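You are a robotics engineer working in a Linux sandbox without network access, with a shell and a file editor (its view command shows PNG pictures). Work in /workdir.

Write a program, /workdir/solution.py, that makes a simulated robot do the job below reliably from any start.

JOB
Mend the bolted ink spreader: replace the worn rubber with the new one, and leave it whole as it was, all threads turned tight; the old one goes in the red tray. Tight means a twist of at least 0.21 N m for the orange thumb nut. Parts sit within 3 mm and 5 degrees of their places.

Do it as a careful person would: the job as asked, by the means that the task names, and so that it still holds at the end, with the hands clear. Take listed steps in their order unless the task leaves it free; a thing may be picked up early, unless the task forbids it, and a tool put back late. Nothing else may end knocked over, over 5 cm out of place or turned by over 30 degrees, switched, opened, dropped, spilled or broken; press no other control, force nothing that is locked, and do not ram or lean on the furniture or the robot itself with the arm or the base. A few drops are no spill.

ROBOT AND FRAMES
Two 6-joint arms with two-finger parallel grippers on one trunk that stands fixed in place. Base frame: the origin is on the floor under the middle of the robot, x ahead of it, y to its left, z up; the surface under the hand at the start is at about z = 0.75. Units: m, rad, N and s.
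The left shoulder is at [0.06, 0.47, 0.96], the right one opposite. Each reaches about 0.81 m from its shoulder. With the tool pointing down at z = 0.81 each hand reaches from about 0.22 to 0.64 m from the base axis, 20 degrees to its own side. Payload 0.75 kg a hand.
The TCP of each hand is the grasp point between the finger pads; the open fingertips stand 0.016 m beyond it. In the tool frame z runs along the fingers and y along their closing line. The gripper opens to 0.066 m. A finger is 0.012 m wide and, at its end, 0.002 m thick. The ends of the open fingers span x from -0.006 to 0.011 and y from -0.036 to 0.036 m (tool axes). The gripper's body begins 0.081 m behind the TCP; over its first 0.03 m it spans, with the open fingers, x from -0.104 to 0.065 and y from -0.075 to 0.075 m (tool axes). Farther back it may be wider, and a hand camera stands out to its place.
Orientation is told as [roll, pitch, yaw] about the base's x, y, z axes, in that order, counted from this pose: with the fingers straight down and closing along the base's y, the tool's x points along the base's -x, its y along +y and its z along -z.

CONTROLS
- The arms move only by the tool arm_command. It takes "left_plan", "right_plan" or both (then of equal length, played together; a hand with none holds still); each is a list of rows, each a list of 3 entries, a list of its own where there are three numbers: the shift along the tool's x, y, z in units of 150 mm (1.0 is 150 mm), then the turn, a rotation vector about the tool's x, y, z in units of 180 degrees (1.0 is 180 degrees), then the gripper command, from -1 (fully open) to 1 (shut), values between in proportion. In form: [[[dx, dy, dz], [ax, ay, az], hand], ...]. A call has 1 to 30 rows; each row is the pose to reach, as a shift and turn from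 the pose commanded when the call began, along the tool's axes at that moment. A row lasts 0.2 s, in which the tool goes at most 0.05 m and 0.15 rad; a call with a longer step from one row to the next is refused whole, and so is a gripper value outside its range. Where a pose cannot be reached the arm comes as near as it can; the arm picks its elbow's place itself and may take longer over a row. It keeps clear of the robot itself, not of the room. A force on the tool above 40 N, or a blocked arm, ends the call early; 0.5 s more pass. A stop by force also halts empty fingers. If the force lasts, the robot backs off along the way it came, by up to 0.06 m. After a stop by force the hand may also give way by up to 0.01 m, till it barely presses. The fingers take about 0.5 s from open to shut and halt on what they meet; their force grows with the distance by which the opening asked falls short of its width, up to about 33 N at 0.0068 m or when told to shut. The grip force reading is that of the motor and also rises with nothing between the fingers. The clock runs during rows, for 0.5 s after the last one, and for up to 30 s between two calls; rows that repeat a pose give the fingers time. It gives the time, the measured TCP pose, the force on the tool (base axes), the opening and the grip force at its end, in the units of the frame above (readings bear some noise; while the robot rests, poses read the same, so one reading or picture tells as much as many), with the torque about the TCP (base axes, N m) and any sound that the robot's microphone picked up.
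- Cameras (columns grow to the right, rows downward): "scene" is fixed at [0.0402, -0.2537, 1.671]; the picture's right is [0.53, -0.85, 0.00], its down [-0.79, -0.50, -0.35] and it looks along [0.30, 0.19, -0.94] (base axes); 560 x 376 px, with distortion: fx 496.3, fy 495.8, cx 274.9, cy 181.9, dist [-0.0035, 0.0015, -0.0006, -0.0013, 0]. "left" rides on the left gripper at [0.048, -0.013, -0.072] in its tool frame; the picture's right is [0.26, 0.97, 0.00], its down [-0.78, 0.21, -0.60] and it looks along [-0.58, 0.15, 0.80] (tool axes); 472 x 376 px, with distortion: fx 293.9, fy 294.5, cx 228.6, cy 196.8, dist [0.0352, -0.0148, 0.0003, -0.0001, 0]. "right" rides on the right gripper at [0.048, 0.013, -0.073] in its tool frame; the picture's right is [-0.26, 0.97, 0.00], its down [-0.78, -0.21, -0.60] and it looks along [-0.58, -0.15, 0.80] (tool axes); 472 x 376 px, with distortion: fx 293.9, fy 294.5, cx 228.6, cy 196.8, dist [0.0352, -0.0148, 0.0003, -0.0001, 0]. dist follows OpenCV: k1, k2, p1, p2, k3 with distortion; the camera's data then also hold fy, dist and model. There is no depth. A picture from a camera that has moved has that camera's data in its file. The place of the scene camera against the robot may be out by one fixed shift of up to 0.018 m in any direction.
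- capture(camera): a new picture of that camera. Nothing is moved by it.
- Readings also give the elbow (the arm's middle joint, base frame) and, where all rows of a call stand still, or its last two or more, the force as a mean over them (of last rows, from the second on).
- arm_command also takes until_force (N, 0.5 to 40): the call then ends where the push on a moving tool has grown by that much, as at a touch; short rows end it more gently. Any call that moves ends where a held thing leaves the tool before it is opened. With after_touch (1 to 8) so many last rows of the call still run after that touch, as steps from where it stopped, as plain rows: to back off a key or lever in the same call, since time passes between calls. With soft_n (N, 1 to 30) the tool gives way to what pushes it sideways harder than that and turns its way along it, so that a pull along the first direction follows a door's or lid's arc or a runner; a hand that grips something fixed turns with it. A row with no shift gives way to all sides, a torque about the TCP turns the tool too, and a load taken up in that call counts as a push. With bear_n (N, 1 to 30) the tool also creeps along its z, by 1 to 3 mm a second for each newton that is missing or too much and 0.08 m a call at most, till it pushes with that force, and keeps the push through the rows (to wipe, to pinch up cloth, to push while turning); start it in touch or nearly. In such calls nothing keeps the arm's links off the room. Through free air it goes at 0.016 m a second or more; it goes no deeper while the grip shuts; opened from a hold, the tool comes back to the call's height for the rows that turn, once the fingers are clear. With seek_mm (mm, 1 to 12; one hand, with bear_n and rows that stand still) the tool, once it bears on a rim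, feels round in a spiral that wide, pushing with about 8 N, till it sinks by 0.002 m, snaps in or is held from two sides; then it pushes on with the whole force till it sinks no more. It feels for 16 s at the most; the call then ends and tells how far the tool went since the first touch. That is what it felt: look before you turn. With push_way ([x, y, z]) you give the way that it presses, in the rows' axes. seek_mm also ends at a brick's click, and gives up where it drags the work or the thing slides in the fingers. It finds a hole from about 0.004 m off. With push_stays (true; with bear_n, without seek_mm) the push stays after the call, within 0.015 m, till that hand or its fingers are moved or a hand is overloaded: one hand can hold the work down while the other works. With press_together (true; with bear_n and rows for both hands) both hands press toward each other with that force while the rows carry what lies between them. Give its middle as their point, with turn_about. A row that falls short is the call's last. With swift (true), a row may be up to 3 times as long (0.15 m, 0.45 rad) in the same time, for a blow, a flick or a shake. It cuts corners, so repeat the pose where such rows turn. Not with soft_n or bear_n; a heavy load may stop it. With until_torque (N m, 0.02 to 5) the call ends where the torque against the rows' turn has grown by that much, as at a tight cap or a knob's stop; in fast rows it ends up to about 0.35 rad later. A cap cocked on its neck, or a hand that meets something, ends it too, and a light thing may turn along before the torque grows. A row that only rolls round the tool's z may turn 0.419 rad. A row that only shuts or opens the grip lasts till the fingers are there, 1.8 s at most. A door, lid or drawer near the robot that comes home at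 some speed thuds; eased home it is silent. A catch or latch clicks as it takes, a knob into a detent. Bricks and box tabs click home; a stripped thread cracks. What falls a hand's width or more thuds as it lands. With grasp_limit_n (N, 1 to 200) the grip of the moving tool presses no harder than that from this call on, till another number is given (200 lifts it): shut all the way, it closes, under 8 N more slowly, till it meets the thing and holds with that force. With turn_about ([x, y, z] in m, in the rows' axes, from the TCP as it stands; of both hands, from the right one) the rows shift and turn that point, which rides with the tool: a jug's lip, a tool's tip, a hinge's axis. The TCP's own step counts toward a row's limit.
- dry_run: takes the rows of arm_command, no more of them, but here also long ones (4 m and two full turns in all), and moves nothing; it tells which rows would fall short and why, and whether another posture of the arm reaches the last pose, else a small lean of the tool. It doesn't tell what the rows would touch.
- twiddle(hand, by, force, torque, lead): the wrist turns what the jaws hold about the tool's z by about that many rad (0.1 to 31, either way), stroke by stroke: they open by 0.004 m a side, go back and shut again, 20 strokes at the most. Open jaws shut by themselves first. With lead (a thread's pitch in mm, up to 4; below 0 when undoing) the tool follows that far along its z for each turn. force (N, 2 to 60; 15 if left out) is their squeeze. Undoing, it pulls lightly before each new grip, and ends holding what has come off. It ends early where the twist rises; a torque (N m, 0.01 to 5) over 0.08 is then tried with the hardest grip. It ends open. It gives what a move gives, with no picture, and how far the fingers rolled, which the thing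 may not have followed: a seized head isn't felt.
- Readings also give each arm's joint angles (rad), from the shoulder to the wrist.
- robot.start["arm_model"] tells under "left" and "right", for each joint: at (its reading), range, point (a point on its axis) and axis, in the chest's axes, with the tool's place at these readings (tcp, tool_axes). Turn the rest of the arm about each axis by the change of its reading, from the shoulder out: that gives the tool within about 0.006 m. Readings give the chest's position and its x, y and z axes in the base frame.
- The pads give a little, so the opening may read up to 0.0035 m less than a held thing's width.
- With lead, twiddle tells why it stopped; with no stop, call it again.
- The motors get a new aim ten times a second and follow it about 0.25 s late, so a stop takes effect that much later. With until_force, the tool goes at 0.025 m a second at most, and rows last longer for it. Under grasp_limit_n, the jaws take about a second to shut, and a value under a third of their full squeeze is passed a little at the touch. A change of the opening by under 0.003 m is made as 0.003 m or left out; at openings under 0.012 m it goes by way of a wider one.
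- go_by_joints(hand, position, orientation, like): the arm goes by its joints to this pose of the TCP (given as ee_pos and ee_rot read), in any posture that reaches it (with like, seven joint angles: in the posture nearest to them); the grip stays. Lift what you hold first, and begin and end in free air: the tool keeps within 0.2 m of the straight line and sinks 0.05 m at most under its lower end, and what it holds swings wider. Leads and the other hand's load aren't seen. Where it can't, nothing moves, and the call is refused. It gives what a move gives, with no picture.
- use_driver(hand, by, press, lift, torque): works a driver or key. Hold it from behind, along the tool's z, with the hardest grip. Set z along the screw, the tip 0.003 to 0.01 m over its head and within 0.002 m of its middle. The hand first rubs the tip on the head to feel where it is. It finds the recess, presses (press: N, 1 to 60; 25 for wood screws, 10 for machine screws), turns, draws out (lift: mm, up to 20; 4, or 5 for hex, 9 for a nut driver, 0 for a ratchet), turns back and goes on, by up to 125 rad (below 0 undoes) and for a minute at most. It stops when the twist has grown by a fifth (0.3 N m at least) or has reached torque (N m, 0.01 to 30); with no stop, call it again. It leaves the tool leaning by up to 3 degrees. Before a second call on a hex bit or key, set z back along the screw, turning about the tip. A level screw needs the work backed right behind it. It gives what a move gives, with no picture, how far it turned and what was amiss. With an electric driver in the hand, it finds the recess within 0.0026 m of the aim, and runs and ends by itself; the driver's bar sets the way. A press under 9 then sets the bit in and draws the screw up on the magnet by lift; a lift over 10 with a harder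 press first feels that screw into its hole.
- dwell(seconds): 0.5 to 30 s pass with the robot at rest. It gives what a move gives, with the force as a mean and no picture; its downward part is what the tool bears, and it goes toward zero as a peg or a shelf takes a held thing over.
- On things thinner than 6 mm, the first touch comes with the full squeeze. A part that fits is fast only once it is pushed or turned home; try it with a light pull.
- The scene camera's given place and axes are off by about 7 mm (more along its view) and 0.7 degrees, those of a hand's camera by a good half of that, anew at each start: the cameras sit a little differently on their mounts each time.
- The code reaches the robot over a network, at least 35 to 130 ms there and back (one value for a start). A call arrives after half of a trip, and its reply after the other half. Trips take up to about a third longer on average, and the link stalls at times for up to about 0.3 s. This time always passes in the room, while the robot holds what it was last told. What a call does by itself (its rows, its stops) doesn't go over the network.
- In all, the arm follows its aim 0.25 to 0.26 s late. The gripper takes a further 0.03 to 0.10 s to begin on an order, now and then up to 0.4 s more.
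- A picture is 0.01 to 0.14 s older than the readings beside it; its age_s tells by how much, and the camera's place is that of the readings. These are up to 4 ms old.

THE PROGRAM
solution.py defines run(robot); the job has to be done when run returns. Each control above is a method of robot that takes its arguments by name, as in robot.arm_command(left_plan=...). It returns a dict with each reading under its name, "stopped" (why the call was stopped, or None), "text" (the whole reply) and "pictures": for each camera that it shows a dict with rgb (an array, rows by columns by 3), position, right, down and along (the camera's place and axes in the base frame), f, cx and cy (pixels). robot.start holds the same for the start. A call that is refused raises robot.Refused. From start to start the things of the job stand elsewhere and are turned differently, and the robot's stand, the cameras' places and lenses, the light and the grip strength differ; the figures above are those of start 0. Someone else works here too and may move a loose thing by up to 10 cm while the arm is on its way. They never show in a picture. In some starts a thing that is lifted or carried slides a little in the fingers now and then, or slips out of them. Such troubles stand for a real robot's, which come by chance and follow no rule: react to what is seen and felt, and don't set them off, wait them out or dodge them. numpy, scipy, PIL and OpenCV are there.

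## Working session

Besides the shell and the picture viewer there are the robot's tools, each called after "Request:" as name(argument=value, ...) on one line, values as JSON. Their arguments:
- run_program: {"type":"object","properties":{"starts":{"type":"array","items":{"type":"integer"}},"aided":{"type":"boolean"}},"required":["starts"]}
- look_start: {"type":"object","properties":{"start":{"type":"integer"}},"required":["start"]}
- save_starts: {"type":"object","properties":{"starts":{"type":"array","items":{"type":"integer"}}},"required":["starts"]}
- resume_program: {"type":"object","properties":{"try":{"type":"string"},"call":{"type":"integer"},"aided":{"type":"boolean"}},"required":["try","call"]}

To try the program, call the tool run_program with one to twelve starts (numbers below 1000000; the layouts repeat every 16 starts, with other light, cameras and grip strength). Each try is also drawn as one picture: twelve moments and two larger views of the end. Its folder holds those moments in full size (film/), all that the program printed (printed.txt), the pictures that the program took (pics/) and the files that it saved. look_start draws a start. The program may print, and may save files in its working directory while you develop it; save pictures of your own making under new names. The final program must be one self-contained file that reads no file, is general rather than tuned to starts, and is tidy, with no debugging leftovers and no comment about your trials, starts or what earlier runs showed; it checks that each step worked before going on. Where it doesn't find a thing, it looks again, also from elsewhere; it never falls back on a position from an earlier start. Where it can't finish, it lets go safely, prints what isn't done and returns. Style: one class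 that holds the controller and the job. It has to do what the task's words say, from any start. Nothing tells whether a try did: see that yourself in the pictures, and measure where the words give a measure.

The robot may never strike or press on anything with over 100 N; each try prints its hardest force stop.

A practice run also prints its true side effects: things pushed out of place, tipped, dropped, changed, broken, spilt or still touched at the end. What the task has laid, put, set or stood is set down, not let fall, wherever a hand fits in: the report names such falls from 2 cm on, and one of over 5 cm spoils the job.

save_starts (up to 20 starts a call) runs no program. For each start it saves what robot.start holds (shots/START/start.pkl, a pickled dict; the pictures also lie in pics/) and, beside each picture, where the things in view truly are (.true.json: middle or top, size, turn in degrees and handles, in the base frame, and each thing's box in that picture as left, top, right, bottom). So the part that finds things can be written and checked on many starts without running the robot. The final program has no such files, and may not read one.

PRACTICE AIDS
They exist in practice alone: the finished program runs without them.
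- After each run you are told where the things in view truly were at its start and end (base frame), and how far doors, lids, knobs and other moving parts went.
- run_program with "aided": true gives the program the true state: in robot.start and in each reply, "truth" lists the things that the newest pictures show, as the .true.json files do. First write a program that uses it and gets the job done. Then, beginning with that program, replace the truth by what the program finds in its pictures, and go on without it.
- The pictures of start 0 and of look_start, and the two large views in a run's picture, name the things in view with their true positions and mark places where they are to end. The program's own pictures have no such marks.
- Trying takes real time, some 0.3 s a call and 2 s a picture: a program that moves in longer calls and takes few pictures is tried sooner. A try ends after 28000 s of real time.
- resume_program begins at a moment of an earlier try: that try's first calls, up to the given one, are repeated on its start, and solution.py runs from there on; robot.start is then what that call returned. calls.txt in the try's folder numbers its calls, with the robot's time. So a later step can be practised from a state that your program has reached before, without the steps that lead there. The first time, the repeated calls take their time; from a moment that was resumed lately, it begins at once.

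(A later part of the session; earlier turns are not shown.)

```bash
cd /workdir && f(){ awk -v a=$2 -v b=$3 '{n=substr($1,2)+0} n>=a && n<=b' runs/016_start$1/dev.txt | sed -E 's/M \[[^]]*\]//' | cut -c1-175; }; f 30 184 243; for r in 21 16 23 30; do echo == $r; grep -E "PLAN|BEAR" runs/016_start$r/dev.txt | sed 's/array//g' | cut -c1-150; done
```

```text
[184 353s]   sight spreader 0.74 0.72 0.90 [ 1.79  1.48 -0.34] [ 0.92 -1.62  0.23] err [0.83 0.07 0.82] tilt 0
[184 353s] MARK s10
[184 353s] PLAN clamp bar -> spreader ('right', array([ 0. ,  3. , 17.5]), array([ 0.,  0., -1.]), array([-0., -1.,  0.]))
[185 356s] move [-101.   19.   84.] r [-1.46  1.93  3.29 -5.4  -5.01  4.1 ] q6 -0.50 F [-1.8 -1.4 -0.7]  w 61.6 0.0
[186 356s]   sight clamp bar 0.95 0.84 1.00 [-102.     25.47   -0.44] [-0.04 -0.    0.12] err [ 0.   -0.53 -0.44] tilt 0
[188 360s] move [-102.   28.   31.] r [-0.17 -1.59 -3.6  -4.97  1.83 -1.38] q6 -0.48 F [1.2 1.8 0.1]  w 39.6 0.0
[189 361s] settle x1 r [ 0.52 -0.92 -0.64 -2.14 -1.04 -0.81] q6 -0.48 F [0.2 1.1 0.3]  w 39.6 0.1
[190 363s] move [-102.   28.   17.] r [-0.4  -0.89 -0.04 -4.03  5.   -2.12] q6 -0.48 F [-0.6 -0.4 -0.6]  w 39.6 0.1
[193 367s] settle x3 r [ 0.36  0.92  0.4   3.32 -2.56  0.05] q6 -0.48 F [-0.5  0.2 -0.7]  w 39.6 0.1
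[194 367s]   sight clamp bar 0.97 0.77 1.00 [-101.82   25.31   -0.35] [ 0.05 -0.16  0.12] err [ 0.17 -0.7  -0.35] tilt 0
[195 369s] shut r [-101.91   29.69   17.53] q6 -0.49 F [-1.6  0.9  0.7]  w 23.8 33.2
[196 372s] move [-102.   30.   88.] r [-0.83 -2.52 -2.13 -5.74  0.68 -3.77] q6 -0.48 F [ 0.2  0.1 -2.2]  w 23.8 32.8
[197 372s]   held clamp bar 0.94 0.67 [ 4.11 -0.18 17.9 ] up [  0.01   0.1  -57.3 ] err [ 0.44  0.03 -1.05] tilt 0
[198 374s] arm_command {} STOP: stopped in row 6 (right hand): the held thing left the tool; the commanded pose is now the measured one | right joints allow a turn about the t
[198 374s] TROUBLE the right arm was stopped: stopped in row 6 (right hand): the held thing left the tool; the commanded pose is now the measured one
[201 379s] move [-66. -48. 145.] r [-0.57  0.3  -1.6   1.09  2.67 -0.4 ] q6 -0.42 F [2.2 1.2 0.2]  w 40.0 0.1
[202 379s]   sight clamp bar 0.95 0.64 1.00 [-83.52 -20.63   0.02] [-0.67 -1.43  8.52] err [ 0.35 -0.58  0.02] tilt 180
[202 379s] PLAN clamp bar -> spreader ('right', array([ 0. ,  3. , 17.5]), array([ 0.,  0., -1.]), array([-0., -1.,  0.]))
[203 383s] move [-83. -27.  85.] r [ 0.37 -0.16  0.17 -3.77  0.8   1.96] q6 -0.72 F [-0.3 -0.7  0.7]  w 40.0 0.0
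[204 383s]   sight clamp bar 0.96 0.85 1.00 [-83.24 -20.64  -0.17] [-0.14 -0.66  8.49] err [ 0.7  -0.63 -0.17] tilt 180
[206 387s] move [-84. -18.  31.] r [ 0.28 -0.02  1.66 -0.99 -2.9   2.04] q6 -0.71 F [-1.9 -1.5 -0.6]  w 40.0 0.1
[206 387s] settle x0 r [ 0.28 -0.02  1.66 -0.99 -2.9   2.04] q6 -0.71 F [-1.9 -1.5 -0.6]  w 40.0 0.1
[207 389s] move [-84. -18.  17.] r [-1.04 -1.44 -0.18 -1.36  2.53 -5.97] q6 -0.71 F [-1.1 -2.1 -1.3]  w 40.0 0.0
[208 390s] settle x1 r [ 0.16  0.45  0.02 -2.02  0.86  1.32] q6 -0.72 F [-1.  -0.7 -0.6]  w 40.0 0.1
[209 390s]   sight clamp bar 0.96 0.76 1.00 [-83.16 -21.29  -0.3 ] [-0.13 -0.6   8.39] err [ 0.78 -1.29 -0.3 ] tilt 180
[210 392s] shut r [-83.35 -16.55  17.68] q6 -0.72 F [ 0.7  1.6 -0.7]  w 23.8 33.6
[211 395s] move [-83. -17.  88.] r [-0.74 -1.25 -2.22 -0.2  -0.95  1.6 ] q6 -0.72 F [ 0.9 -0.2 -1.7]  w 23.8 33.6
[212 395s]   held clamp bar 0.95 0.68 [ 4.05 -0.15 17.84] up [  0.14  -0.42 -57.3 ] err [-0.09  0.23 -0.76] tilt 180
[213 397s] move [-60. -15. 117.] r [ 1.58 -0.84 -2.66 -3.05  9.05 -3.05] q6 -0.63 F [ 0.4  1.1 -2.6]  w 23.8 33.5
[214 397s]   held clamp bar 0.95 0.69 [ 4.02 -0.08 17.89] up [  0.21  -0.77 -57.29] err [ 0.1   0.   -0.25] tilt 179
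[214 397s]   sight spreader 0.80 0.39 1.00 [ 2.    0.44 -0.01] [ 0.29 -2.33  0.26] err [ 0.62 -0.6   1.52] tilt 0
[215 400s] move [-1.  4. 82.] r [-1.53  1.16  0.89 -1.3   0.49 -4.97] q6 -0.66 F [-0.4  1.1 -2. ]  w 23.8 32.9
[216 401s] move [-1.  4. 76.] r [-0.08 -0.18  0.82  3.66 -4.    1.02] q6 -0.67 F [ 1.5  1.8 -0.8]  w 23.8 33.4
[216 401s] settle x0 r [-0.08 -0.18  0.82  3.66 -4.    1.02] q6 -0.67 F [ 1.5  1.8 -0.8]  w 23.8 33.4
[223 411s]    trace (-1.4 -0.8 22.7) (0.4 0.7 19.1) (0.7 0.6 16.3) (0.6 0.8 11.0) (-0.0 0.1 7.2) (-0.5 -0.2 3.4) (-0.1 -0.0 2.1)
[223 411s] creep [-0.  4. 50.] None r [-0.09 -0.02  2.13  2.9  -2.47  0.78] q6 -0.67 F [-2.3 -3.4  0.7]  w 23.8 33.3
[225 415s] move [-0.  4. 88.] r [-1.27 -0.91 -2.55 -4.06  2.64  1.02] q6 -0.68 F [ 1.4  1.3 -0.4]  w 39.6 0.1
[226 415s]   sight clamp bar 0.90 0.70 1.00 [ 0.34  0.6  34.14] [ 0.16 -0.64  0.38] err [ 0.28 -0.42  0.14] tilt 180
[226 415s] MARK s11
[227 417s] move [  3. -30. 131.] r [-0.67 -1.23  0.11  7.86 -3.89  3.95] q6 -0.79 F [-0.1  0.  -0.8]  w 39.6 0.1
[228 417s]   sight spreader 0.81 0.72 0.96 [1.27 1.54 0.12] [ 0.48 -1.62  0.38] err [0.32 0.46 1.28] tilt 0
[228 417s] MARK s12
[228 417s] PLAN thumb nut -> spreader ('right', array([ 0.,  0., 19.]), array([ 0.,  0., -1.]), array([-1.,  0.,  0.]))
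[229 420s] move [-99. -84.  84.] r [ 1.55  1.68  2.5   1.72  0.16 -2.54] q6 -0.68 F [-0.7 -0.4  0.4]  w 39.6 0.1
[230 420s]   sight thumb nut 0.88 0.88 1.00 [-103.04  -75.25    0.39] [ -0.55  -0.82 129.67] err [-0.14 -0.31  0.39] tilt 0
[230 420s] TROUBLE the thumb nut has moved
[232 423s] PLAN thumb nut -> spreader ('right', array([ 0.,  0., 19.]), array([ 0.,  0., -1.]), array([-0.71,  0.71,  0.  ]))
[233 424s] move [-104.  -85.   84.] r [ 0.09  1.48 -0.25  0.5  -4.47  2.13] q6 -0.56 F [ 1.2  1.9 -0.7]  w 51.5 0.1
[234 424s]   sight thumb nut 0.92 0.92 1.00 [-103.    -75.07    0.39] [ -0.69  -0.49 130.07] err [-0.09 -0.08  0.39] tilt 0
[236 428s] move [-103.  -75.   33.] r [ 0.52 -1.43 -1.32 -0.01  3.01 -0.95] q6 -0.55 F [ 0.6  0.8 -1.8]  w 43.6 0.1
[236 428s] settle x0 r [ 0.52 -1.43 -1.32 -0.01  3.01 -0.95] q6 -0.55 F [ 0.6  0.8 -1.8]  w 43.6 0.1
[237 430s] move [-103.  -75.   19.] r [-0.9  -0.46  0.77 -2.55  2.8  -4.11] q6 -0.54 F [-0.4 -0.7  1.4]  w 43.6 0.1
[238 431s] settle x1 r [ 0.28  0.41 -0.06  1.47 -1.4  -0.32] q6 -0.54 F [-0.8 -0.3 -0.4]  w 43.6 0.0
[239 431s]   sight thumb nut 0.92 0.92 1.00 [-102.98  -75.65    0.35] [ -0.59  -0.27 130.19] err [-0.05 -0.65  0.35] tilt 0
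[240 433s] shut r [-102.78  -74.62   19.48] q6 -0.54 F [-0.1 -0.6  0. ]  w 27.0 15.9
[241 436s] move [-103.  -75.   89.] r [-0.6   0.9  -0.95  1.86 -0.52 -0.31] q6 -0.54 F [ 1.7  2.1 -0.6]  w 26.3 12.8
[242 436s]   held thumb nut 0.96 0.74 [ 0.69 -0.09 19.48] up [  0.09   0.05 -57.3 ] err [-0.19 -0.38 -0.14] tilt 0
[243 439s] move [ -1. -58.  88.] r [-1.89  0.01 -2.4  -4.71  5.53  1.31] q6 -0.95 F [-0.1  0.  -0.7]  w 26.3 13.5
== 21
[7 24s] BEARINGS left offsets [ -0.     7.81 -11.43 -94.1   44.07 -23.54] fingers 0.98 S [416.44 -96.71 752.16] -1.6
[15 47s] BEARINGS right offsets [ -0.     1.11  -2.54 -25.61 -42.81 -13.29] fingers 0.97 S [ 417.4  -112.88  751.58] 0.1
[67 151s] PLAN clamp bar -> bench ('right', ([ 0. , -3. , 17.5]), ([ 0.,  0., -1.]), ([-0.,  1.,  0.]))
[96 198s] PLAN worn rubber -> red tray ('right', ([ 0. , -3. , 17.5]), ([ 0.,  0., -1.]), ([-0.,  1.,  0.]))
[132 257s] PLAN new rubber -> spreader None
[132 257s] PLAN new rubber -> clamp bar ('left', ([ 0.  , -1.06, 18.34]), ([ 0.  , -0.12, -0.99]), ([-0.  ,  0.99, -0.12]))
[154 292s] PLAN new rubber -> spreader ('right', ([ 0. ,  3. , 17.5]), ([ 0.,  0., -1.]), ([-0., -1.,  0.]))
[187 341s] PLAN clamp bar -> spreader ('right', ([ 0. ,  3. , 17.5]), ([ 0.,  0., -1.]), ([-0., -1.,  0.]))
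[217 382s] PLAN thumb nut -> spreader ('right', ([ 0.,  0., 19.]), ([ 0.,  0., -1.]), ([-1.,  0.,  0.]))
[252 433s] PLAN thumb nut -> spreader ('right', ([ 0.,  0., 19.]), ([ 0.,  0., -1.]), ([-1.,  0.,  0.]))
== 16
[7 30s] BEARINGS left offsets [  0.    -5.9    7.19 -11.76 -25.94  24.36] fingers 0.89 S [ 410.67 -105.57  751.41] -0.0
[15 55s] BEARINGS right offsets [ -0.     2.66  -1.5  -15.32  24.22 -19.92] fingers 0.92 S [ 401.44 -110.85  749.74] -0.1
[68 159s] PLAN clamp bar -> bench ('right', ([ 0. ,  3. , 17.5]), ([ 0.,  0., -1.]), ([-0., -1.,  0.]))
[99 205s] PLAN worn rubber -> red tray ('right', ([ 0. ,  3. , 17.5]), ([ 0.,  0., -1.]), ([-0., -1.,  0.]))
[130 256s] PLAN new rubber -> spreader ('right', ([ 0.  , -1.06, 18.34]), ([ 0.  , -0.12, -0.99]), ([-0.  ,  0.99, -0.12]))
[175 324s] PLAN clamp bar -> spreader ('right', ([ 0. , -3. , 17.5]), ([ 0.,  0., -1.]), ([-0.,  1.,  0.]))
[207 369s] PLAN thumb nut -> spreader ('right', ([ 0.,  0., 19.]), ([ 0.,  0., -1.]), ([ 1., -0.,  0.]))
== 23
[7 24s] BEARINGS right offsets [  0.    -6.71  14.29 -15.79   6.01   4.11] fingers 0.92 S [454.47  36.06 749.75] -0.2
[15 47s] BEARINGS left offsets [  0.     2.4   -3.73  -9.64  54.4  -25.34] fingers 0.94 S [446.24  40.4  750.77] 0.2
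[74 160s] PLAN clamp bar -> bench ('left', ([ 0. ,  3. , 17.5]), ([ 0.,  0., -1.]), ([-0., -1.,  0.]))
[107 210s] PLAN worn rubber -> red tray ('right', ([ 0.  , -6.72, 17.53]), ([ 0.  ,  0.24, -0.97]), ([-0.  ,  0.97,  0.24]))
[124 244s] PLAN worn rubber -> red tray ('right', ([ 0.  , -2.83, 19.33]), ([ 0.  ,  0.35, -0.94]), ([-0.  , -0.94, -0.35]))
[161 312s] PLAN new rubber -> spreader ('left', ([ 0. ,  3. , 17.5]), ([ 0.,  0., -1.]), ([-0., -1.,  0.]))
[233 435s] PLAN clamp bar -> spreader ('left', ([ 0. , -3. , 17.5]), ([ 0.,  0., -1.]), ([-0.,  1.,  0.]))
[247 455s] PLAN clamp bar -> spreader ('left', ([ 0. , -3. , 17.5]), ([ 0.,  0., -1.]), ([-0.,  1.,  0.]))
[301 550s] PLAN thumb nut -> spreader ('left', ([ 0.,  0., 19.]), ([ 0.,  0., -1.]), ([0., 1., 0.]))
== 30
[7 26s] BEARINGS left offsets [  0.     2.44 -10.94 -19.02  41.59  10.48] fingers 0.95 S [ 353.15 -156.82  751.51] -0.3
[15 49s] BEARINGS right offsets [  0.    -2.68  -2.71  32.63   2.15 -44.01] fingers 0.95 S [ 352.56 -155.89  749.98] -0.9
[67 156s] PLAN clamp bar -> bench ('right', ([ 0. , -3. , 17.5]), ([ 0.,  0., -1.]), ([-0.,  1.,  0.]))
[95 202s] PLAN worn rubber -> red tray ('right', ([ 0. , -3. , 17.5]), ([ 0.,  0., -1.]), ([-0.,  1.,  0.]))
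[126 259s] PLAN new rubber -> spreader None
[126 259s] PLAN new rubber -> clamp bar ('left', ([ 0.  ,  0.89, 18.95]), ([ 0.  , -0.24, -0.97]), ([-0.  ,  0.97, -0.24]))
[145 295s] PLAN new rubber -> spreader ('right', ([ 0. ,  3. , 17.5]), ([ 0.,  0., -1.]), ([-0., -1.,  0.]))
[184 353s] PLAN clamp bar -> spreader ('right', ([ 0. ,  3. , 17.5]), ([ 0.,  0., -1.]), ([-0., -1.,  0.]))
[202 379s] PLAN clamp bar -> spreader ('right', ([ 0. ,  3. , 17.5]), ([ 0.,  0., -1.]), ([-0., -1.,  0.]))
[228 417s] PLAN thumb nut -> spreader ('right', ([ 0.,  0., 19.]), ([ 0.,  0., -1.]), ([-1.,  0.,  0.]))
[232 423s] PLAN thumb nut -> spreader ('right', ([ 0.,  0., 19.]), ([ 0.,  0., -1.]), ([-0.71,  0.71,  0.  ]))
```

```bash
cd /workdir/dev && ls && wc -l p1_geo.py p2_vis.py p3_shapes.py p5_things.py p4_kin.py c1_arm.py c2_look.py c3_hand.py c4_job.py z_run.py && cat build.py && cat p1_geo.py p2_vis.py
```

```text
ba.py
base.py
build.py
c1_arm.py
c2_look.py
c3_hand.py
c4_job.py
core.py
d0_log.py
dv.py
e1.py
e10.py
e11.py
e12.py
e13.py
e14.py
e2.py
e20.py
e3.py
e4.py
e5.py
e6.py
e7.py
e8.py
e9.py
fit0.py
fits3.pkl
kin.py
mounts3.pkl
p1_geo.py
p2_vis.py
p3_shapes.py
p4_kin.py
p5_things.py
play.py
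plot.py
t1.py
t10.py
t11.py
t12.py
t13.py
t14.py
t15.py
t16.py
t17.py
t18.py
t19.py
t2.py
t20.py
t21.py
t22.py
t3.py
t4.py
t5.py
t6.py
t6b.py
t7.py
t8.py
t9.py
tools.py
z_run.py
   68 p1_geo.py
  230 p2_vis.py
   44 p3_shapes.py
   96 p5_things.py
  123 p4_kin.py
  197 c1_arm.py
  135 c2_look.py
  190 c3_hand.py
  196 c4_job.py
    4 z_run.py
 1283 total
import sys,glob,os
os.chdir('/workdir/dev')
parts=['p1_geo.py','p2_vis.py','p3_shapes.py','p5_things.py','p4_kin.py']+sorted(glob.glob('c[0-9]*.py'))
s=''.join(open(p).read() for p in parts)
open('core.py','w').write(s)
if len(sys.argv)>1:
    if sys.argv[1]=='final': s+=open('z_run.py').read()
    else:
        s+=open('d0_log.py').read()+open(sys.argv[1]).read()
        s+='\nSTATE = %r\n'%(open(glob.glob('/workdir/runs/'+sys.argv[2])[0]).read() if len(sys.argv)>2 else None)
    open('/workdir/solution.py','w').write(s); compile(s,'s','exec')
from types import SimpleNamespace

import cv2
import numpy as np
from scipy.optimize import least_squares
from scipy.spatial.transform import Rotation

MM = 0.001


# ---------------------------------------------------------------- geometry

def turn(vector):
    """Rotation matrix of a rotation vector."""
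    return cv2.Rodrigues(np.array(vector, float))[0]


def turn_vector(matrix):
    """Rotation vector of a rotation matrix."""
    return Rotation.from_matrix(matrix).as_rotvec()


def pose(axes, place=(0, 0, 0)):
    result = np.eye(4)
    result[:3, :3] = axes
    result[:3, 3] = place
    return result


def shift(x=0.0, y=0.0, z=0.0):
    return pose(np.eye(3), (x, y, z))


def spin(x=0.0, y=0.0, z=0.0):
    return pose(turn((x, y, z)))


def inverse(frame):
    return pose(frame[:3, :3].T, -frame[:3, :3].T @ frame[:3, 3])


def carry(frame, points):
    return np.asarray(points, float) @ frame[:3, :3].T + frame[:3, 3]


def gap(start, end):
    """Shift and turn from one pose to another, along the axes of the first."""
    step = inverse(start) @ end
    return np.r_[step[:3, 3], turn_vector(step[:3, :3])]


def nudged(frame, step):
    return frame @ pose(turn(step[3:]), step[:3])


def unit(vectors):
    vectors = np.asarray(vectors, float)
    return vectors / np.maximum(np.linalg.norm(vectors, axis=-1, keepdims=True), 1e-12)


def length(vector):
    return float(np.linalg.norm(vector))


def heading(frame):
    """Direction of a frame's x axis, seen from above."""
    return float(np.arctan2(frame[1, 0], frame[0, 0]))


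# ---------------------------------------------------------------- pictures

def make_view(picture):
    """A picture with its lens, its given place and its colour gradients."""
    rgb = np.asarray(picture["rgb"], np.float32)[..., :3]
    smooth = cv2.GaussianBlur(rgb, (0, 0), 0.8)
    axes = np.array([picture["right"], picture["down"], picture["along"]], float).T
    return SimpleNamespace(
        smooth=smooth,
        slope_u=cv2.Sobel(smooth, cv2.CV_32F, 1, 0, scale=0.125),
        slope_v=cv2.Sobel(smooth, cv2.CV_32F, 0, 1, scale=0.125),
        level=cv2.GaussianBlur(rgb.mean(2), (0, 0), 2.0) + 0.25 * float(rgb.mean()),
        focal=np.array([picture["f"], picture.get("fy", picture["f"])], float),
        middle=np.array([picture["cx"], picture["cy"]], float),
        dist=np.array(picture.get("dist", np.zeros(5)), float),
        size=np.array(rgb.shape[1::-1]),
        camera=pose(Rotation.from_matrix(axes).as_matrix(), picture["position"]),
        covered=np.zeros(rgb.shape[:2], np.uint8), joints=None)


def project(view, points):
    """Pixels of points that are given in the camera's frame."""
    flat = points[..., :2] / np.maximum(points[..., 2:], 3 * MM)
    x, y = flat[..., 0], flat[..., 1]
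    k1, k2, p1, p2, k3 = view.dist[:5]
    rr = np.minimum(x * x + y * y, 1.5)
    radial = 1 + rr * (k1 + rr * (k2 + rr * k3))
    bent = np.stack([x * radial + 2 * p1 * x * y + p2 * (rr + 2 * x * x),
                     y * radial + 2 * p2 * x * y + p1 * (rr + 2 * y * y)], -1)
    return bent * view.focal + view.middle


def in_open_view(view, pixels, border=3):
    """Which pixels lie in the picture and are not covered by the hand or what it holds."""
    inside = ((pixels >= border) & (pixels <= view.size - 1 - border)).all(-1)
    index = np.clip(np.rint(pixels).astype(int), 0, view.size - 1)
    return inside & (view.covered[index[..., 1], index[..., 0]] == 0)


def cover(view, points, margin=3):
    """Mark a convex body, given by points in the camera's frame, as blocking the view."""
    pixels = np.rint(np.clip(project(view, points), -3e4, 3e4)).astype(np.int32)
    hull = cv2.convexHull(pixels)
    cv2.fillConvexPoly(view.covered, hull, 1)
    cv2.polylines(view.covered, [hull], True, 1, 2 * margin)


def sample(image, pixels):
    pixels = np.asarray(pixels, np.float32)
    return cv2.remap(image, pixels[..., 0], pixels[..., 1], cv2.INTER_CUBIC, borderMode=cv2.BORDER_REPLICATE)


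def blocked(points, eye, boxes):
    """Which points are hidden from the eye by one of the boxes (x0, x1, y0, y1, z0, z1)."""
    way = eye - points
    way[np.abs(way) < 1e-9] = 1e-9
    hidden = np.zeros(len(points), bool)
    for box in boxes:
        first = (box[0::2] + 0.2 * MM - points) / way
        second = (box[1::2] - 0.2 * MM - points) / way
        enter, leave = np.minimum(first, second).max(1), np.maximum(first, second).min(1)
        hidden |= (enter < leave) & (leave > 0) & (enter < 1)
    return hidden


def outline(view, shape, place):
    """A shape's unhidden edge points at a place in the camera's frame: points, pixels, normals."""
    eye = inverse(place)[:3, 3]
    edges = np.vstack([shape.edges] + [flanks(post, eye) for post in shape.posts])
    edges = edges[~blocked(edges[:, :3], eye, shape.boxes)]
    pixels = project(view, carry(place, edges[:, :3]))
    along = unit(project(view, carry(place, edges[:, :3] + 0.1 * MM * edges[:, 3:6])) - pixels)
    return edges, pixels, np.c_[-along[:, 1], along[:, 0]]


def edge_peaks(view, pixels, normals, reach):
    """Offsets along each normal, and how clear an edge lies at each of them (0 to 1)."""
    offsets = np.arange(-reach - 1, reach + 1.01, 0.5)
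    along = np.c_[normals[:, 1], -normals[:, 0]]
    spots = pixels[:, None] + offsets[None, :, None] * normals[:, None]
    slope_u, slope_v = (sum(sample(image, spots + side * along[:, None]) for side in (-1.2, 0, 1.2)) / 3
                        for image in (view.slope_u, view.slope_v))
    across = np.linalg.norm(slope_u * normals[:, 0, None, None] + slope_v * normals[:, 1, None, None], axis=2)
    skew = np.linalg.norm(slope_u * along[:, 0, None, None] + slope_v * along[:, 1, None, None], axis=2)
    before, here, after = across[:, :-2], across[:, 1:-1], across[:, 2:]
    clear = (across - 1.5 * skew)[:, 1:-1] / sample(view.level, spots[:, 1:-1])
    clear = np.clip((clear - 0.012) / 0.05, 0, 1) ** 0.5 * ((here > before) & (here >= after))
    fine = 0.25 * (after - before) / np.maximum(2 * here - before - after, 1e-6)
    return offsets[1:-1] + np.clip(fine, -0.25, 0.25), clear


def refine(view, shape, place, expected, firmness, reaches=(6, 4, 3, 2, 1.5)):
    """Lay a shape's edges on the picture's; `firmness` weighs the pull toward the expected place."""
    for reach in reaches:
        edges, pixels, normals = outline(view, shape, place)
        seen, total = in_open_view(view, pixels), edges[:, 6].sum()
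        if seen.sum() < 12:
            return SimpleNamespace(place=place, match=0.0, count=0.0, total=total, firmness=firmness)
        edges, pixels, normals = edges[seen], pixels[seen], normals[seen]
        offsets, clear = edge_peaks(view, pixels, normals, reach)
        effect = np.stack([((project(view, carry(nudged(place, 1e-5 * axis), edges[:, :3])) - pixels)
                            * normals).sum(1) / 1e-5 for axis in np.eye(6)], 1)
        away, step, rows = gap(expected, place), np.zeros(6), np.arange(len(edges))
        for spread in np.array([0.7, 0.5, 0.35, 0.3]) * reach:
            miss = offsets - (effect @ step)[:, None]
            liking = clear * np.exp(-0.5 * (miss / spread) ** 2)
            best = liking.argmax(1)
            weight = liking[rows, best] * edges[:, 6]
            known = effect.T @ (effect * weight[:, None]) / (0.6 + 0.15 * reach) ** 2
            pull = effect.T @ (weight * offsets[rows, best]) / (0.6 + 0.15 * reach) ** 2
            step = np.linalg.solve(known + firmness, pull - firmness @ away)
        place = nudged(place, step)
    hits = (clear * np.exp(-0.5 * (miss / 0.8) ** 2)).max(1) * edges[:, 6]
    return SimpleNamespace(place=place, match=hits.sum() / edges[:, 6].sum(), count=hits.sum(), total=total,
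                           firmness=known + firmness)


def edge_maps(view):
    """Half-size maps of how clear an edge is, for each of twelve directions of its normal."""
    maps = []
    for angle in np.arange(12) * np.pi / 12:
        c, s = np.float32(np.cos(angle)), np.float32(np.sin(angle))
        across = np.linalg.norm(view.slope_u * c + view.slope_v * s, axis=2)
        skew = np.linalg.norm(view.slope_v * c - view.slope_u * s, axis=2)
        clear = np.clip(((across - 1.5 * skew) / view.level - 0.012) / 0.06, 0, 1)
        maps.append(cv2.GaussianBlur(cv2.dilate(clear, np.ones((3, 3))), (0, 0), 1.2) - 0.25)
    return maps


def tinted(rgb, tint):
    """Which pixels have a tint: hue and its leeway in degrees, least and most saturation."""
    hsv = cv2.cvtColor(np.clip(rgb, 0, 255) / np.float32(255), cv2.COLOR_RGB2HSV)
    hue, leeway, least, most = tint
    return (np.abs((hsv[..., 0] - hue + 180) % 360 - 180) <= leeway) & (hsv[..., 1] >= least) & (hsv[..., 1] <= most)


def search(view, shape, guesses, span, keep):
    """Slide each guessed place over the picture by up to `span` pixels; the best few that differ."""
    half = int(span) // 2 + 1
    maps = np.array(edge_maps(view) + [tinted(view.smooth, shape.tint) - np.float32(0.5)]) * (view.covered == 0)
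    maps = np.pad(maps[:, ::2, ::2], ((0, 0), (2 * half, 2 * half), (2 * half, 2 * half)))
    found = []
    for place in guesses:
        edges, pixels, normals = outline(view, shape, place)
        layers = np.rint(np.arctan2(normals[:, 1], normals[:, 0]) * 12 / np.pi).astype(int) % 12
        layers = np.r_[layers, np.full(len(shape.spots), 12)]
        weights = np.r_[edges[:, 6], np.full(len(shape.spots), 2.0)].astype(np.float32)
        corners = np.rint(np.vstack([pixels, project(view, carry(place, shape.spots))]) / 2).astype(int) + half
        near = ((corners >= 0) & (corners < np.array(maps.shape[:0:-1]) - 2 * half)).all(1)
        score = np.zeros((2 * half + 1, 2 * half + 1), np.float32)
        for weight, layer, (column, row) in zip(weights[near], layers[near], corners[near]):
            score += weight * maps[layer, row:row + 2 * half + 1, column:column + 2 * half + 1]
        depth = np.median(carry(place, edges[:, :3])[:, 2])
        for _ in range(2):
            row, column = np.unravel_index(score.argmax(), score.shape)
            slide = 2 * (np.array([column, row]) - half) / view.focal * depth
            found.append((score[row, column], shift(*slide) @ place))
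            score[max(row - 3, 0):row + 4, max(column - 3, 0):column + 4] = -1e9
    chosen = []
    for _, place in sorted(found, key=lambda item: -item[0]):
        if all(length(gap(place, other) / ([4 * MM] * 3 + [0.1] * 3)) > 1 for other in chosen):
            chosen.append(place)
        if len(chosen) == keep:
            break
    return chosen


def firm(place, angle):
    """Firmness of a belief that holds to about this distance and angle."""
    return np.diag(1.0 / np.r_[np.broadcast_to(place, 3), np.broadcast_to(angle, 3)] ** 2)


def square_on(view, frame, reach, cell):
    """The picture redrawn square-on to a frame's xy plane, around its origin."""
    count = int(reach / cell)
    x, y = np.meshgrid(np.arange(-count, count + 1), np.arange(count, -count - 1, -1))
    points = carry(inverse(view.camera) @ frame, np.stack([x, y, 0 * x], -1) * cell)
    pixels = project(view, points)
    eye = carry(inverse(frame), view.camera[:3, 3]) / cell
    flat = make_view(dict(rgb=sample(view.smooth, pixels), position=view.camera[:3, 3], f=max(eye[2], 1.0),
                          right=frame[:3, 0], down=-frame[:3, 1], along=-frame[:3, 2],
                          cx=count + eye[0], cy=count - eye[1]))
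    flat.covered = (~in_open_view(view, pixels) | (points[..., 2] < 0.02)).astype(np.uint8)
    return flat


def likely_places(view, shape, frame, doubt, keep):
    """A square-on view, and the likeliest places in it of a shape within `doubt` of a frame."""
    def range_of(limit, step):
        return np.arange(-round(limit / step), round(limit / step) + 1) * step

    radius = shape.radius
    cell = np.clip(radius / 75, 0.6 * MM, 1.5 * MM)
    flat = square_on(view, frame @ shift(z=shape.top), max(doubt[:2]) + radius + 0.01, cell)
    place, distance = inverse(flat.camera) @ frame, length(view.camera[:3, 3] - frame[:3, 3])
    guesses = [place @ shift(z=rise) @ spin(z=yaw) @ spin(x=pitch)
               for rise in range_of(doubt[2], 4 * cell * distance / radius)
               for yaw in range_of(min(doubt[5], shape.period / 2), min(6 * cell / radius, 0.13))
               for pitch in range_of(doubt[3], 15 * cell / radius)]
    return flat, search(flat, shape, guesses, max(doubt[:2]) / cell, keep)


def best_of(fits):
    return max((fit for fit in fits if fit), key=lambda fit: fit.count * fit.match, default=None)


def fit_near(view, shape, frame, doubt):
    """The shape's pose within `doubt` (shifts and turns along its axes) of a frame; None if it is not there."""
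    doubt = np.r_[doubt[:5], max(doubt[5], 5 * MM / shape.radius)]
    least_match, least_share = (0.55, 0.15) if doubt[1] < 0.01 else (0.68, 0.3)
    flat, places = likely_places(view, shape, frame, doubt, 5)
    firmness, fits = firm(doubt[:3] / 2, doubt[3:] / 2), []
    for place in places:
        place = refine(flat, shape, place, inverse(flat.camera) @ frame, firmness, (6, 4, 3)).place
        fit = refine(view, shape, inverse(view.camera) @ flat.camera @ place, inverse(view.camera) @ frame, firmness)
        spots = project(view, carry(fit.place, shape.spots))
        spots = spots[in_open_view(view, spots)]
        fit.frame, fit.joints = view.camera @ fit.place, view.joints
        fit.tint = tinted(sample(view.smooth, spots[None]), shape.tint).mean() if len(spots) else 0.0
        if (fit.match > least_match and fit.tint > 0.5 and fit.count > least_share * fit.total
                and np.all(np.abs(gap(frame, fit.frame)) < 2 * doubt)):
            fits.append(fit)
    return best_of(fits)


def fit_wide(view, shape, frame, doubt):
    """As fit_near, for a shape anywhere within 17 cm of a level frame and turned any way."""
    flat, places = likely_places(view, shape, frame, np.array([0.17, 0.17, 0, 0, 0, np.pi]), 6)
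    return best_of(fit_near(view, shape, flat.camera @ place, doubt) for place in places)
```

```bash
cd /workdir/dev && cat p3_shapes.py p5_things.py p4_kin.py
```

```text
# ---------------------------------------------------------------- shapes (sizes in mm)

def line(start, end, step=3.0, weight=1.0):
    """Edge points along a straight edge: place, direction, weight."""
    start, end = np.array(start, float), np.array(end, float)
    count = max(2, int(round(length(end - start) / step)))
    places = start + ((np.arange(count) + 0.5) / count)[:, None] * (end - start)
    return np.c_[places * MM, np.tile(unit(end - start), (count, 1)), np.full(count, weight)]


def ring(x, y, z, radius, count=14, weight=1.0, lobe=0.0):
    """Edge points round a circle, which may bear eight lobes."""
    angle = np.arange(count)[:, None] * 2 * np.pi / count + [0, 1e-3]
    reach = radius + lobe * np.cos(8 * angle)
    places = np.stack([x + reach * np.cos(angle), y + reach * np.sin(angle), np.full(angle.shape, z)], -1)
    return np.c_[places[:, 0] * MM, unit(places[:, 1] - places[:, 0]), np.full(count, weight)]


def rim(x0, x1, y0, y1, z, step=3.0, weight=1.0):
    return np.vstack([line((x0, y, z), (x1, y, z), 0.67 * step, weight) for y in (y0, y1)]
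                     + [line((x, y0, z), (x, y1, z), step, weight) for x in (x0, x1)])


def flanks(post, eye):
    """The two lines that bound an upright post (x, y, radius, bottom, top) as the eye sees it."""
    x, y, radius, bottom, top = post
    dx, dy = radius * unit(eye[:2] / MM - (x, y))
    return np.vstack([line((x - side * dy, y + side * dx, bottom), (x - side * dy, y + side * dx, top), 1.5)
                      for side in (1, -1)])


def patch(xs, ys, z):
    """A grid of points on a level face."""
    return np.array([(x, y, z) for x in xs for y in ys], float)


def shape_of(edges, boxes=(), posts=(), spots=(), marks=(), tint=None, top=0, period=2 * np.pi):
    """A thing's looks: edges, boxes that hide them, posts, spots of one tint, and marks to keep in view."""
    edges = np.vstack(edges)
    return SimpleNamespace(edges=edges, boxes=np.array(boxes, float).reshape(-1, 6) * MM, posts=posts,
                           spots=np.array(spots, float).reshape(-1, 3) * MM, marks=np.array(marks, float) * MM,
                           tint=tint or (0, 180, 0, 1), top=top * MM, period=period,
                           radius=np.linalg.norm(edges[:, :2], axis=1).max())


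def finger_shape(width):
    """The edges of both fingertips in the tool's frame."""
    edges = []
    for side in (1, -1):
        y = width / 2 / MM
        edges += [line((8.85, side * y, 16), (-1, side * y, 16), 1.2),
                  line((-1, side * y, 16), (-17.3, side * (y + 4.5), -29), 3.0),
                  line((8.85, side * (y + 2), 16), (13.6, side * (y + 12.3), -8), 1.9)]
    return shape_of(edges)


def finger_bodies(width):
    """Points on the outside of each finger, in the tool's frame."""
    y = width / 2 / MM
    return [np.array([(x, side * (y + out), 16 - up) for up in (0, 10, 24, 45, 70)
                      for x in (-1 - 0.37 * up, 8.85 + 0.22 * up) for out in (0.08 * up, 2 + 0.45 * up)]) * MM
            for side in (1, -1)]


GREEN, OCHRE, ORANGE, RED = (125, 45, 0.18, 1), (36, 26, 0.18, 1), (20, 16, 0.33, 1), (0, 18, 0.25, 1)
STEEL = (0, 180, 0, 0.35)
PINS = (-48, 48)
STUD_TOP = 54.5 * MM
NUT_HOME, NUT_FREE = 44 * MM, 49.3 * MM  # the nut's underside when screwed down, and when it only stands on the stud


def slab_shape(width, height, holes_at, tint, period):
    """The bar or a rubber: 140 mm along y, with three holes."""
    half = width / 2
    return shape_of([rim(-half, half, -70, 70, height)]
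                    + [ring(holes_at, y, height, 3.75, weight=2) for y in (0,) + PINS],
                    [(-half, half, -70, 70, 0, height)],
                    spots=patch(np.linspace(4 - half, half - 4, 4), (-62, -36, -24, -12, 12, 24, 36, 62), height),
                    marks=patch((-half, 0, half), (-70, -35, 0, 35, 70), height),
                    tint=tint, top=height, period=period)


def squeezed(rubber, width):
    """A rubber's shape as a grip narrows it."""
    return SimpleNamespace(**{**vars(rubber), "edges": rubber.edges * np.r_[width / 0.046, np.ones(6)]})


def nut_shape():
    return shape_of([ring(0, 0, z, 13.45, 48, lobe=0.6) for z in (4, 16)] + [ring(0, 0, 16, 3.3, weight=2)],
                    [(-x, x, -y, y, 0, 15.9) for x, y in ((12.2, 4), (4, 12.2), (9.4, 9.4))],
                    spots=patch((-8, -5, 5, 8), (-7, -2, 2, 7), 16), marks=patch((-20, 0, 20), (-20, 0, 20), 16),
                    tint=ORANGE, top=16, period=np.pi / 4)


def tray_shape():
    return shape_of([line((-81, y, 25), (81, y, 25), 4) for y in (-60, 60)]
                    + [line((x, -46, 25), (x, 46, 25), 4) for x in (-95, 95)],
                    spots=patch(np.linspace(-87, 87, 9), np.linspace(-52, 52, 6), 25),
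                    marks=np.vstack([patch((-80, -40, 0, 40, 80), (-60, 60), 25), patch((-95, 95), (-45, 0, 45), 25)]),
                    tint=RED, top=25, period=np.pi)


def spreader_shape(layers):
    """The handle with this many of rubber, bar and nut on it; the origin is on the table under the stud."""
    top = (25, 34, 44, 44)[layers]
    edges = [line((-14 if layers == 0 else 12, y, 25), (35, y, 25), 2) for y in (-70, 70)]
    edges += [ring(0, y, 46.3, 1.6, 10) for y in PINS]
    edges += [ring(0, 0, 54.4, 1.9, 10) if layers < 3 else ring(0, 0, 60, 3.3, weight=2)]
    edges += [rim(-34, 12, -70, 70, 34) if layers == 1 else line((-34, -70, 34), (-34, 70, 34)) if layers
              else line((-13.8, -70, 25), (-13.8, 70, 25))]
    if layers > 1:
        edges += [rim(-12, 12, -70, 70, 44)] + [ring(0, y, 44, 3.8) for y in PINS]
        edges += [line((-34, y, 34), (-12, y, 34), 2) for y in (-70, 70)]
    boxes = [(37, 75, -69, 69, 25, 40), (-34, 12, -70, 70, 25, 34), (-12, 12, -70, 70, 34, 44),
             (-14, 14, -14, 14, 44, 59.9)]
    posts = [(0, y, 2.95, top + 1, 43) for y in PINS if layers < 2] + [(0, 0, 2.95, top + 1, 52)] * (layers < 3)
    marks = [patch((-4, 4), (-4, 4), 54), patch((-4, 4), (-4, 4), top), patch((-4, 4), PINS, 46),
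             patch((-4, 4), PINS, top), patch((-12, 12, 30), (-70, 70), top)]
    return shape_of(edges, boxes[:layers + 1], posts, patch((44, 52, 60, 68), np.linspace(-60, 60, 8), 41),
                    np.vstack(marks), OCHRE, top)


def make_thing(name, shape, size=(0, 0, 0), tips=1.5, opening=66, sway=(3, 8, 8, 250, 60, 50)):
    """A thing of the job: its size, the fingertips' height and opening at it, and how far it may sway in them."""
    half = np.array(size) / 2
    return SimpleNamespace(name=name, shape=shape, frame=None, sure=False, width=size[0] * MM, tips=tips * MM,
                           opening=opening * MM, sway=np.array(sway) * MM, failed=[], rest=None,
                           corners=np.vstack([patch(half[0] * np.array([-1, 1]), half[1] * np.array([-1, 1]), z)
                                              for z in (0, size[2])]) * MM)


def make_goal(base, places, leeway, limit=np.inf):
    """Places on a base where a part may end, the leeway (mm and mrad) and the dearest grip allowed."""
    return SimpleNamespace(base=base, places=places, leeway=np.array(leeway) * MM, limit=limit)


def turns_of(place, count):
    """The places in which a part of this symmetry lies alike."""
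    return [place @ spin(z=2 * np.pi * i / count) for i in range(count)]


# ---------------------------------------------------------------- arm model

TABLE = 0.75
DOWNWARD = pose(np.diag([-1.0, 1.0, -1.0]))             # the tool at roll, pitch and yaw zero
BENCH = shift(0.36, 0, TABLE)                           # the middle of the bench in front of the robot
RAMP_SLACK = np.array([3.0, 4.0, 6.5, 2.5, 3.5, 2.5]) * MM  # half the dead band of each joint in a ramp, rad
STEP_SLACK = np.array([2.0, 3.0, 3.0, 1.5, 0.5, 1.5]) * MM  # the same in a single short step
REACH_SLACK = np.array([0, 21.0, 0, 0, 0, 0]) * MM          # its growth with each metre of reach


def make_arm(start, side):
    """Kinematics and state of one arm."""
    model = start["arm_model"][side]
    used = [i for i, axis in enumerate(model["axis"]) if length(axis) > 0.5]
    chest = pose(Rotation.from_matrix(np.array(start["chest axes"]).T).as_matrix(), start["chest position"])
    return SimpleNamespace(
        side=side, used=used,
        at=np.array(model["at"])[used],
        limits=np.array(model["range"])[used],
        axes=unit(np.array(model["axis"])[used] @ chest[:3, :3].T),
        points=carry(chest, np.array(model["point"])[used]),
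        rest=chest @ pose(Rotation.from_matrix(np.array(model["tool_axes"]).T).as_matrix(), model["tcp"]),
        handed=np.sign(np.dot(model["axis"][used[-1]], model["tool_axes"][2])),
        base=inverse(BENCH), offsets=np.zeros(6), grip=-1.0, fingers=None, mount=None, view=None,
        held=None, hold=None, goal=None, misses=0)


def forward(arm, joints, base=np.eye(4)):
    """The tool's pose at these joint angles, and its Jacobian."""
    frame, axes, points = base, [], []
    for axis, point, angle in zip(arm.axes, arm.points, joints - arm.at):
        axes.append(frame[:3, :3] @ axis)
        points.append(frame[:3, :3] @ point + frame[:3, 3])
        rotation = turn(axis * angle)
        frame = frame @ pose(rotation, point - rotation @ point)
    frame = frame @ arm.rest
    return frame, np.vstack([np.cross(axes, frame[:3, 3] - np.array(points)).T, np.array(axes).T])


def true_forward(arm, joints):
    """As forward, in the spreader's frame and with the offsets of the joints' readings allowed for."""
    return forward(arm, joints + arm.offsets, arm.base)


def base_gap(start, end):
    """Shift and turn from one pose to another, along the room's axes."""
    return np.r_[end[:3, 3] - start[:3, 3], turn_vector(end[:3, :3] @ start[:3, :3].T)]


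def solve_joints(arm, target, joints):
    """Joint readings near the given ones that put the tool at the target; None if there are none."""
    joints = joints.copy()
    for _ in range(40):
        frame, jacobian = true_forward(arm, joints)
        error = base_gap(frame, target)
        if length(error) < 2e-5:
            return joints
        step = np.linalg.solve(jacobian.T @ jacobian + 1e-5 * np.eye(6), jacobian.T @ error)
        joints += step * min(1.0, 0.4 / np.abs(step).max())
        joints[2] = max(joints[2], arm.limits[2, 0])
    return None


def wrapped(angle):
    return (angle + np.pi) % (2 * np.pi) - np.pi


def hand_pose(x, y, z, yaw):
    """The tool pointing straight down."""
    return shift(x, y, z) @ spin(z=yaw) @ DOWNWARD


def levelled(frame, height=0.0):
    return shift(*frame[:2, 3], height) @ spin(z=heading(frame))


def shoulder_span(arm, point):
    """How far a point lies from the arm's shoulder."""
    return length(point - carry(arm.base, arm.points[1]))


def within_reach(arm, target):
    """Whether a pose of the tool is reached with some room to spare in every joint."""
    if shoulder_span(arm, carry(target, (0, 0, -0.2))) > 0.61:
        return False
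    joints = solve_joints(arm, target, np.array([0.6, 0.4, 1.6, 0.0, 1.2, 0.0]))
    if joints is None:
        return False
    joints[5] = wrapped(joints[5])
    spare = np.minimum(joints - arm.limits[:, 0], arm.limits[:, 1] - joints)
    return bool(np.all(spare > [0.1, 0.06, 0.45, 0.1, 0.1, 0.15]))


def leaflet_overlap(target):
    """How far the hand would reach into the room kept for the leaflet that leans behind the jig."""
    body = [(-104, 0, -81), (65, 0, -81), (0, 75, -81), (0, -75, -81), (-70, 55, -81), (-70, -55, -81),
            (50, 55, -81), (50, -55, -81), (0, 40, 16), (0, -40, 16)]
    x, y, z = carry(target, np.array(body) * MM).T
    return max(0.0, np.minimum(x - 0.095 - 0.36 * z, 0.24 - np.abs(y + 0.03)).max())


def calibrate(arm, sightings):
    """Fit joint offsets, camera mount and base to sightings of the spreader; returns the worst misfit."""
    first = true_forward(arm, sightings[0].joints)[0] @ arm.mount @ sightings[0].place
    play = np.linalg.inv(firm(0.3 * MM, 0.002))
    roots = [np.linalg.cholesky(np.linalg.inv(np.linalg.inv(fit.firmness) + play)).T for fit in sightings]
    finger_root = np.linalg.cholesky(arm.fingers.firmness).T
    table = arm.base[2, 3] + TABLE

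    def misfit(guess):
        mount, thing = inverse(nudged(arm.fingers.place, guess[6:12])), nudged(first, guess[12:])
        parts = [root @ gap(fit.place, inverse(forward(arm, fit.joints + guess[:6], arm.base)[0] @ mount) @ thing)
                 for fit, root in zip(sightings, roots)]
        return np.concatenate(parts + [guess[:6] / [0.02, 0.02, 0.02, 0.05, 0.05, 0.05], finger_root @ guess[6:12],
                                       thing[2, :2] / 0.002, [(thing[2, 3] - table) / (4 * MM)]])

    result = least_squares(misfit, np.r_[arm.offsets, np.zeros(12)], x_scale=0.01, loss="soft_l1", f_scale=2.0)
    thing = nudged(first, result.x[12:])
    arm.offsets, arm.mount = result.x[:6], inverse(nudged(arm.fingers.place, result.x[6:12]))
    arm.base = inverse(levelled(thing, thing[2, 3])) @ arm.base
    return np.abs(result.fun).max()
```

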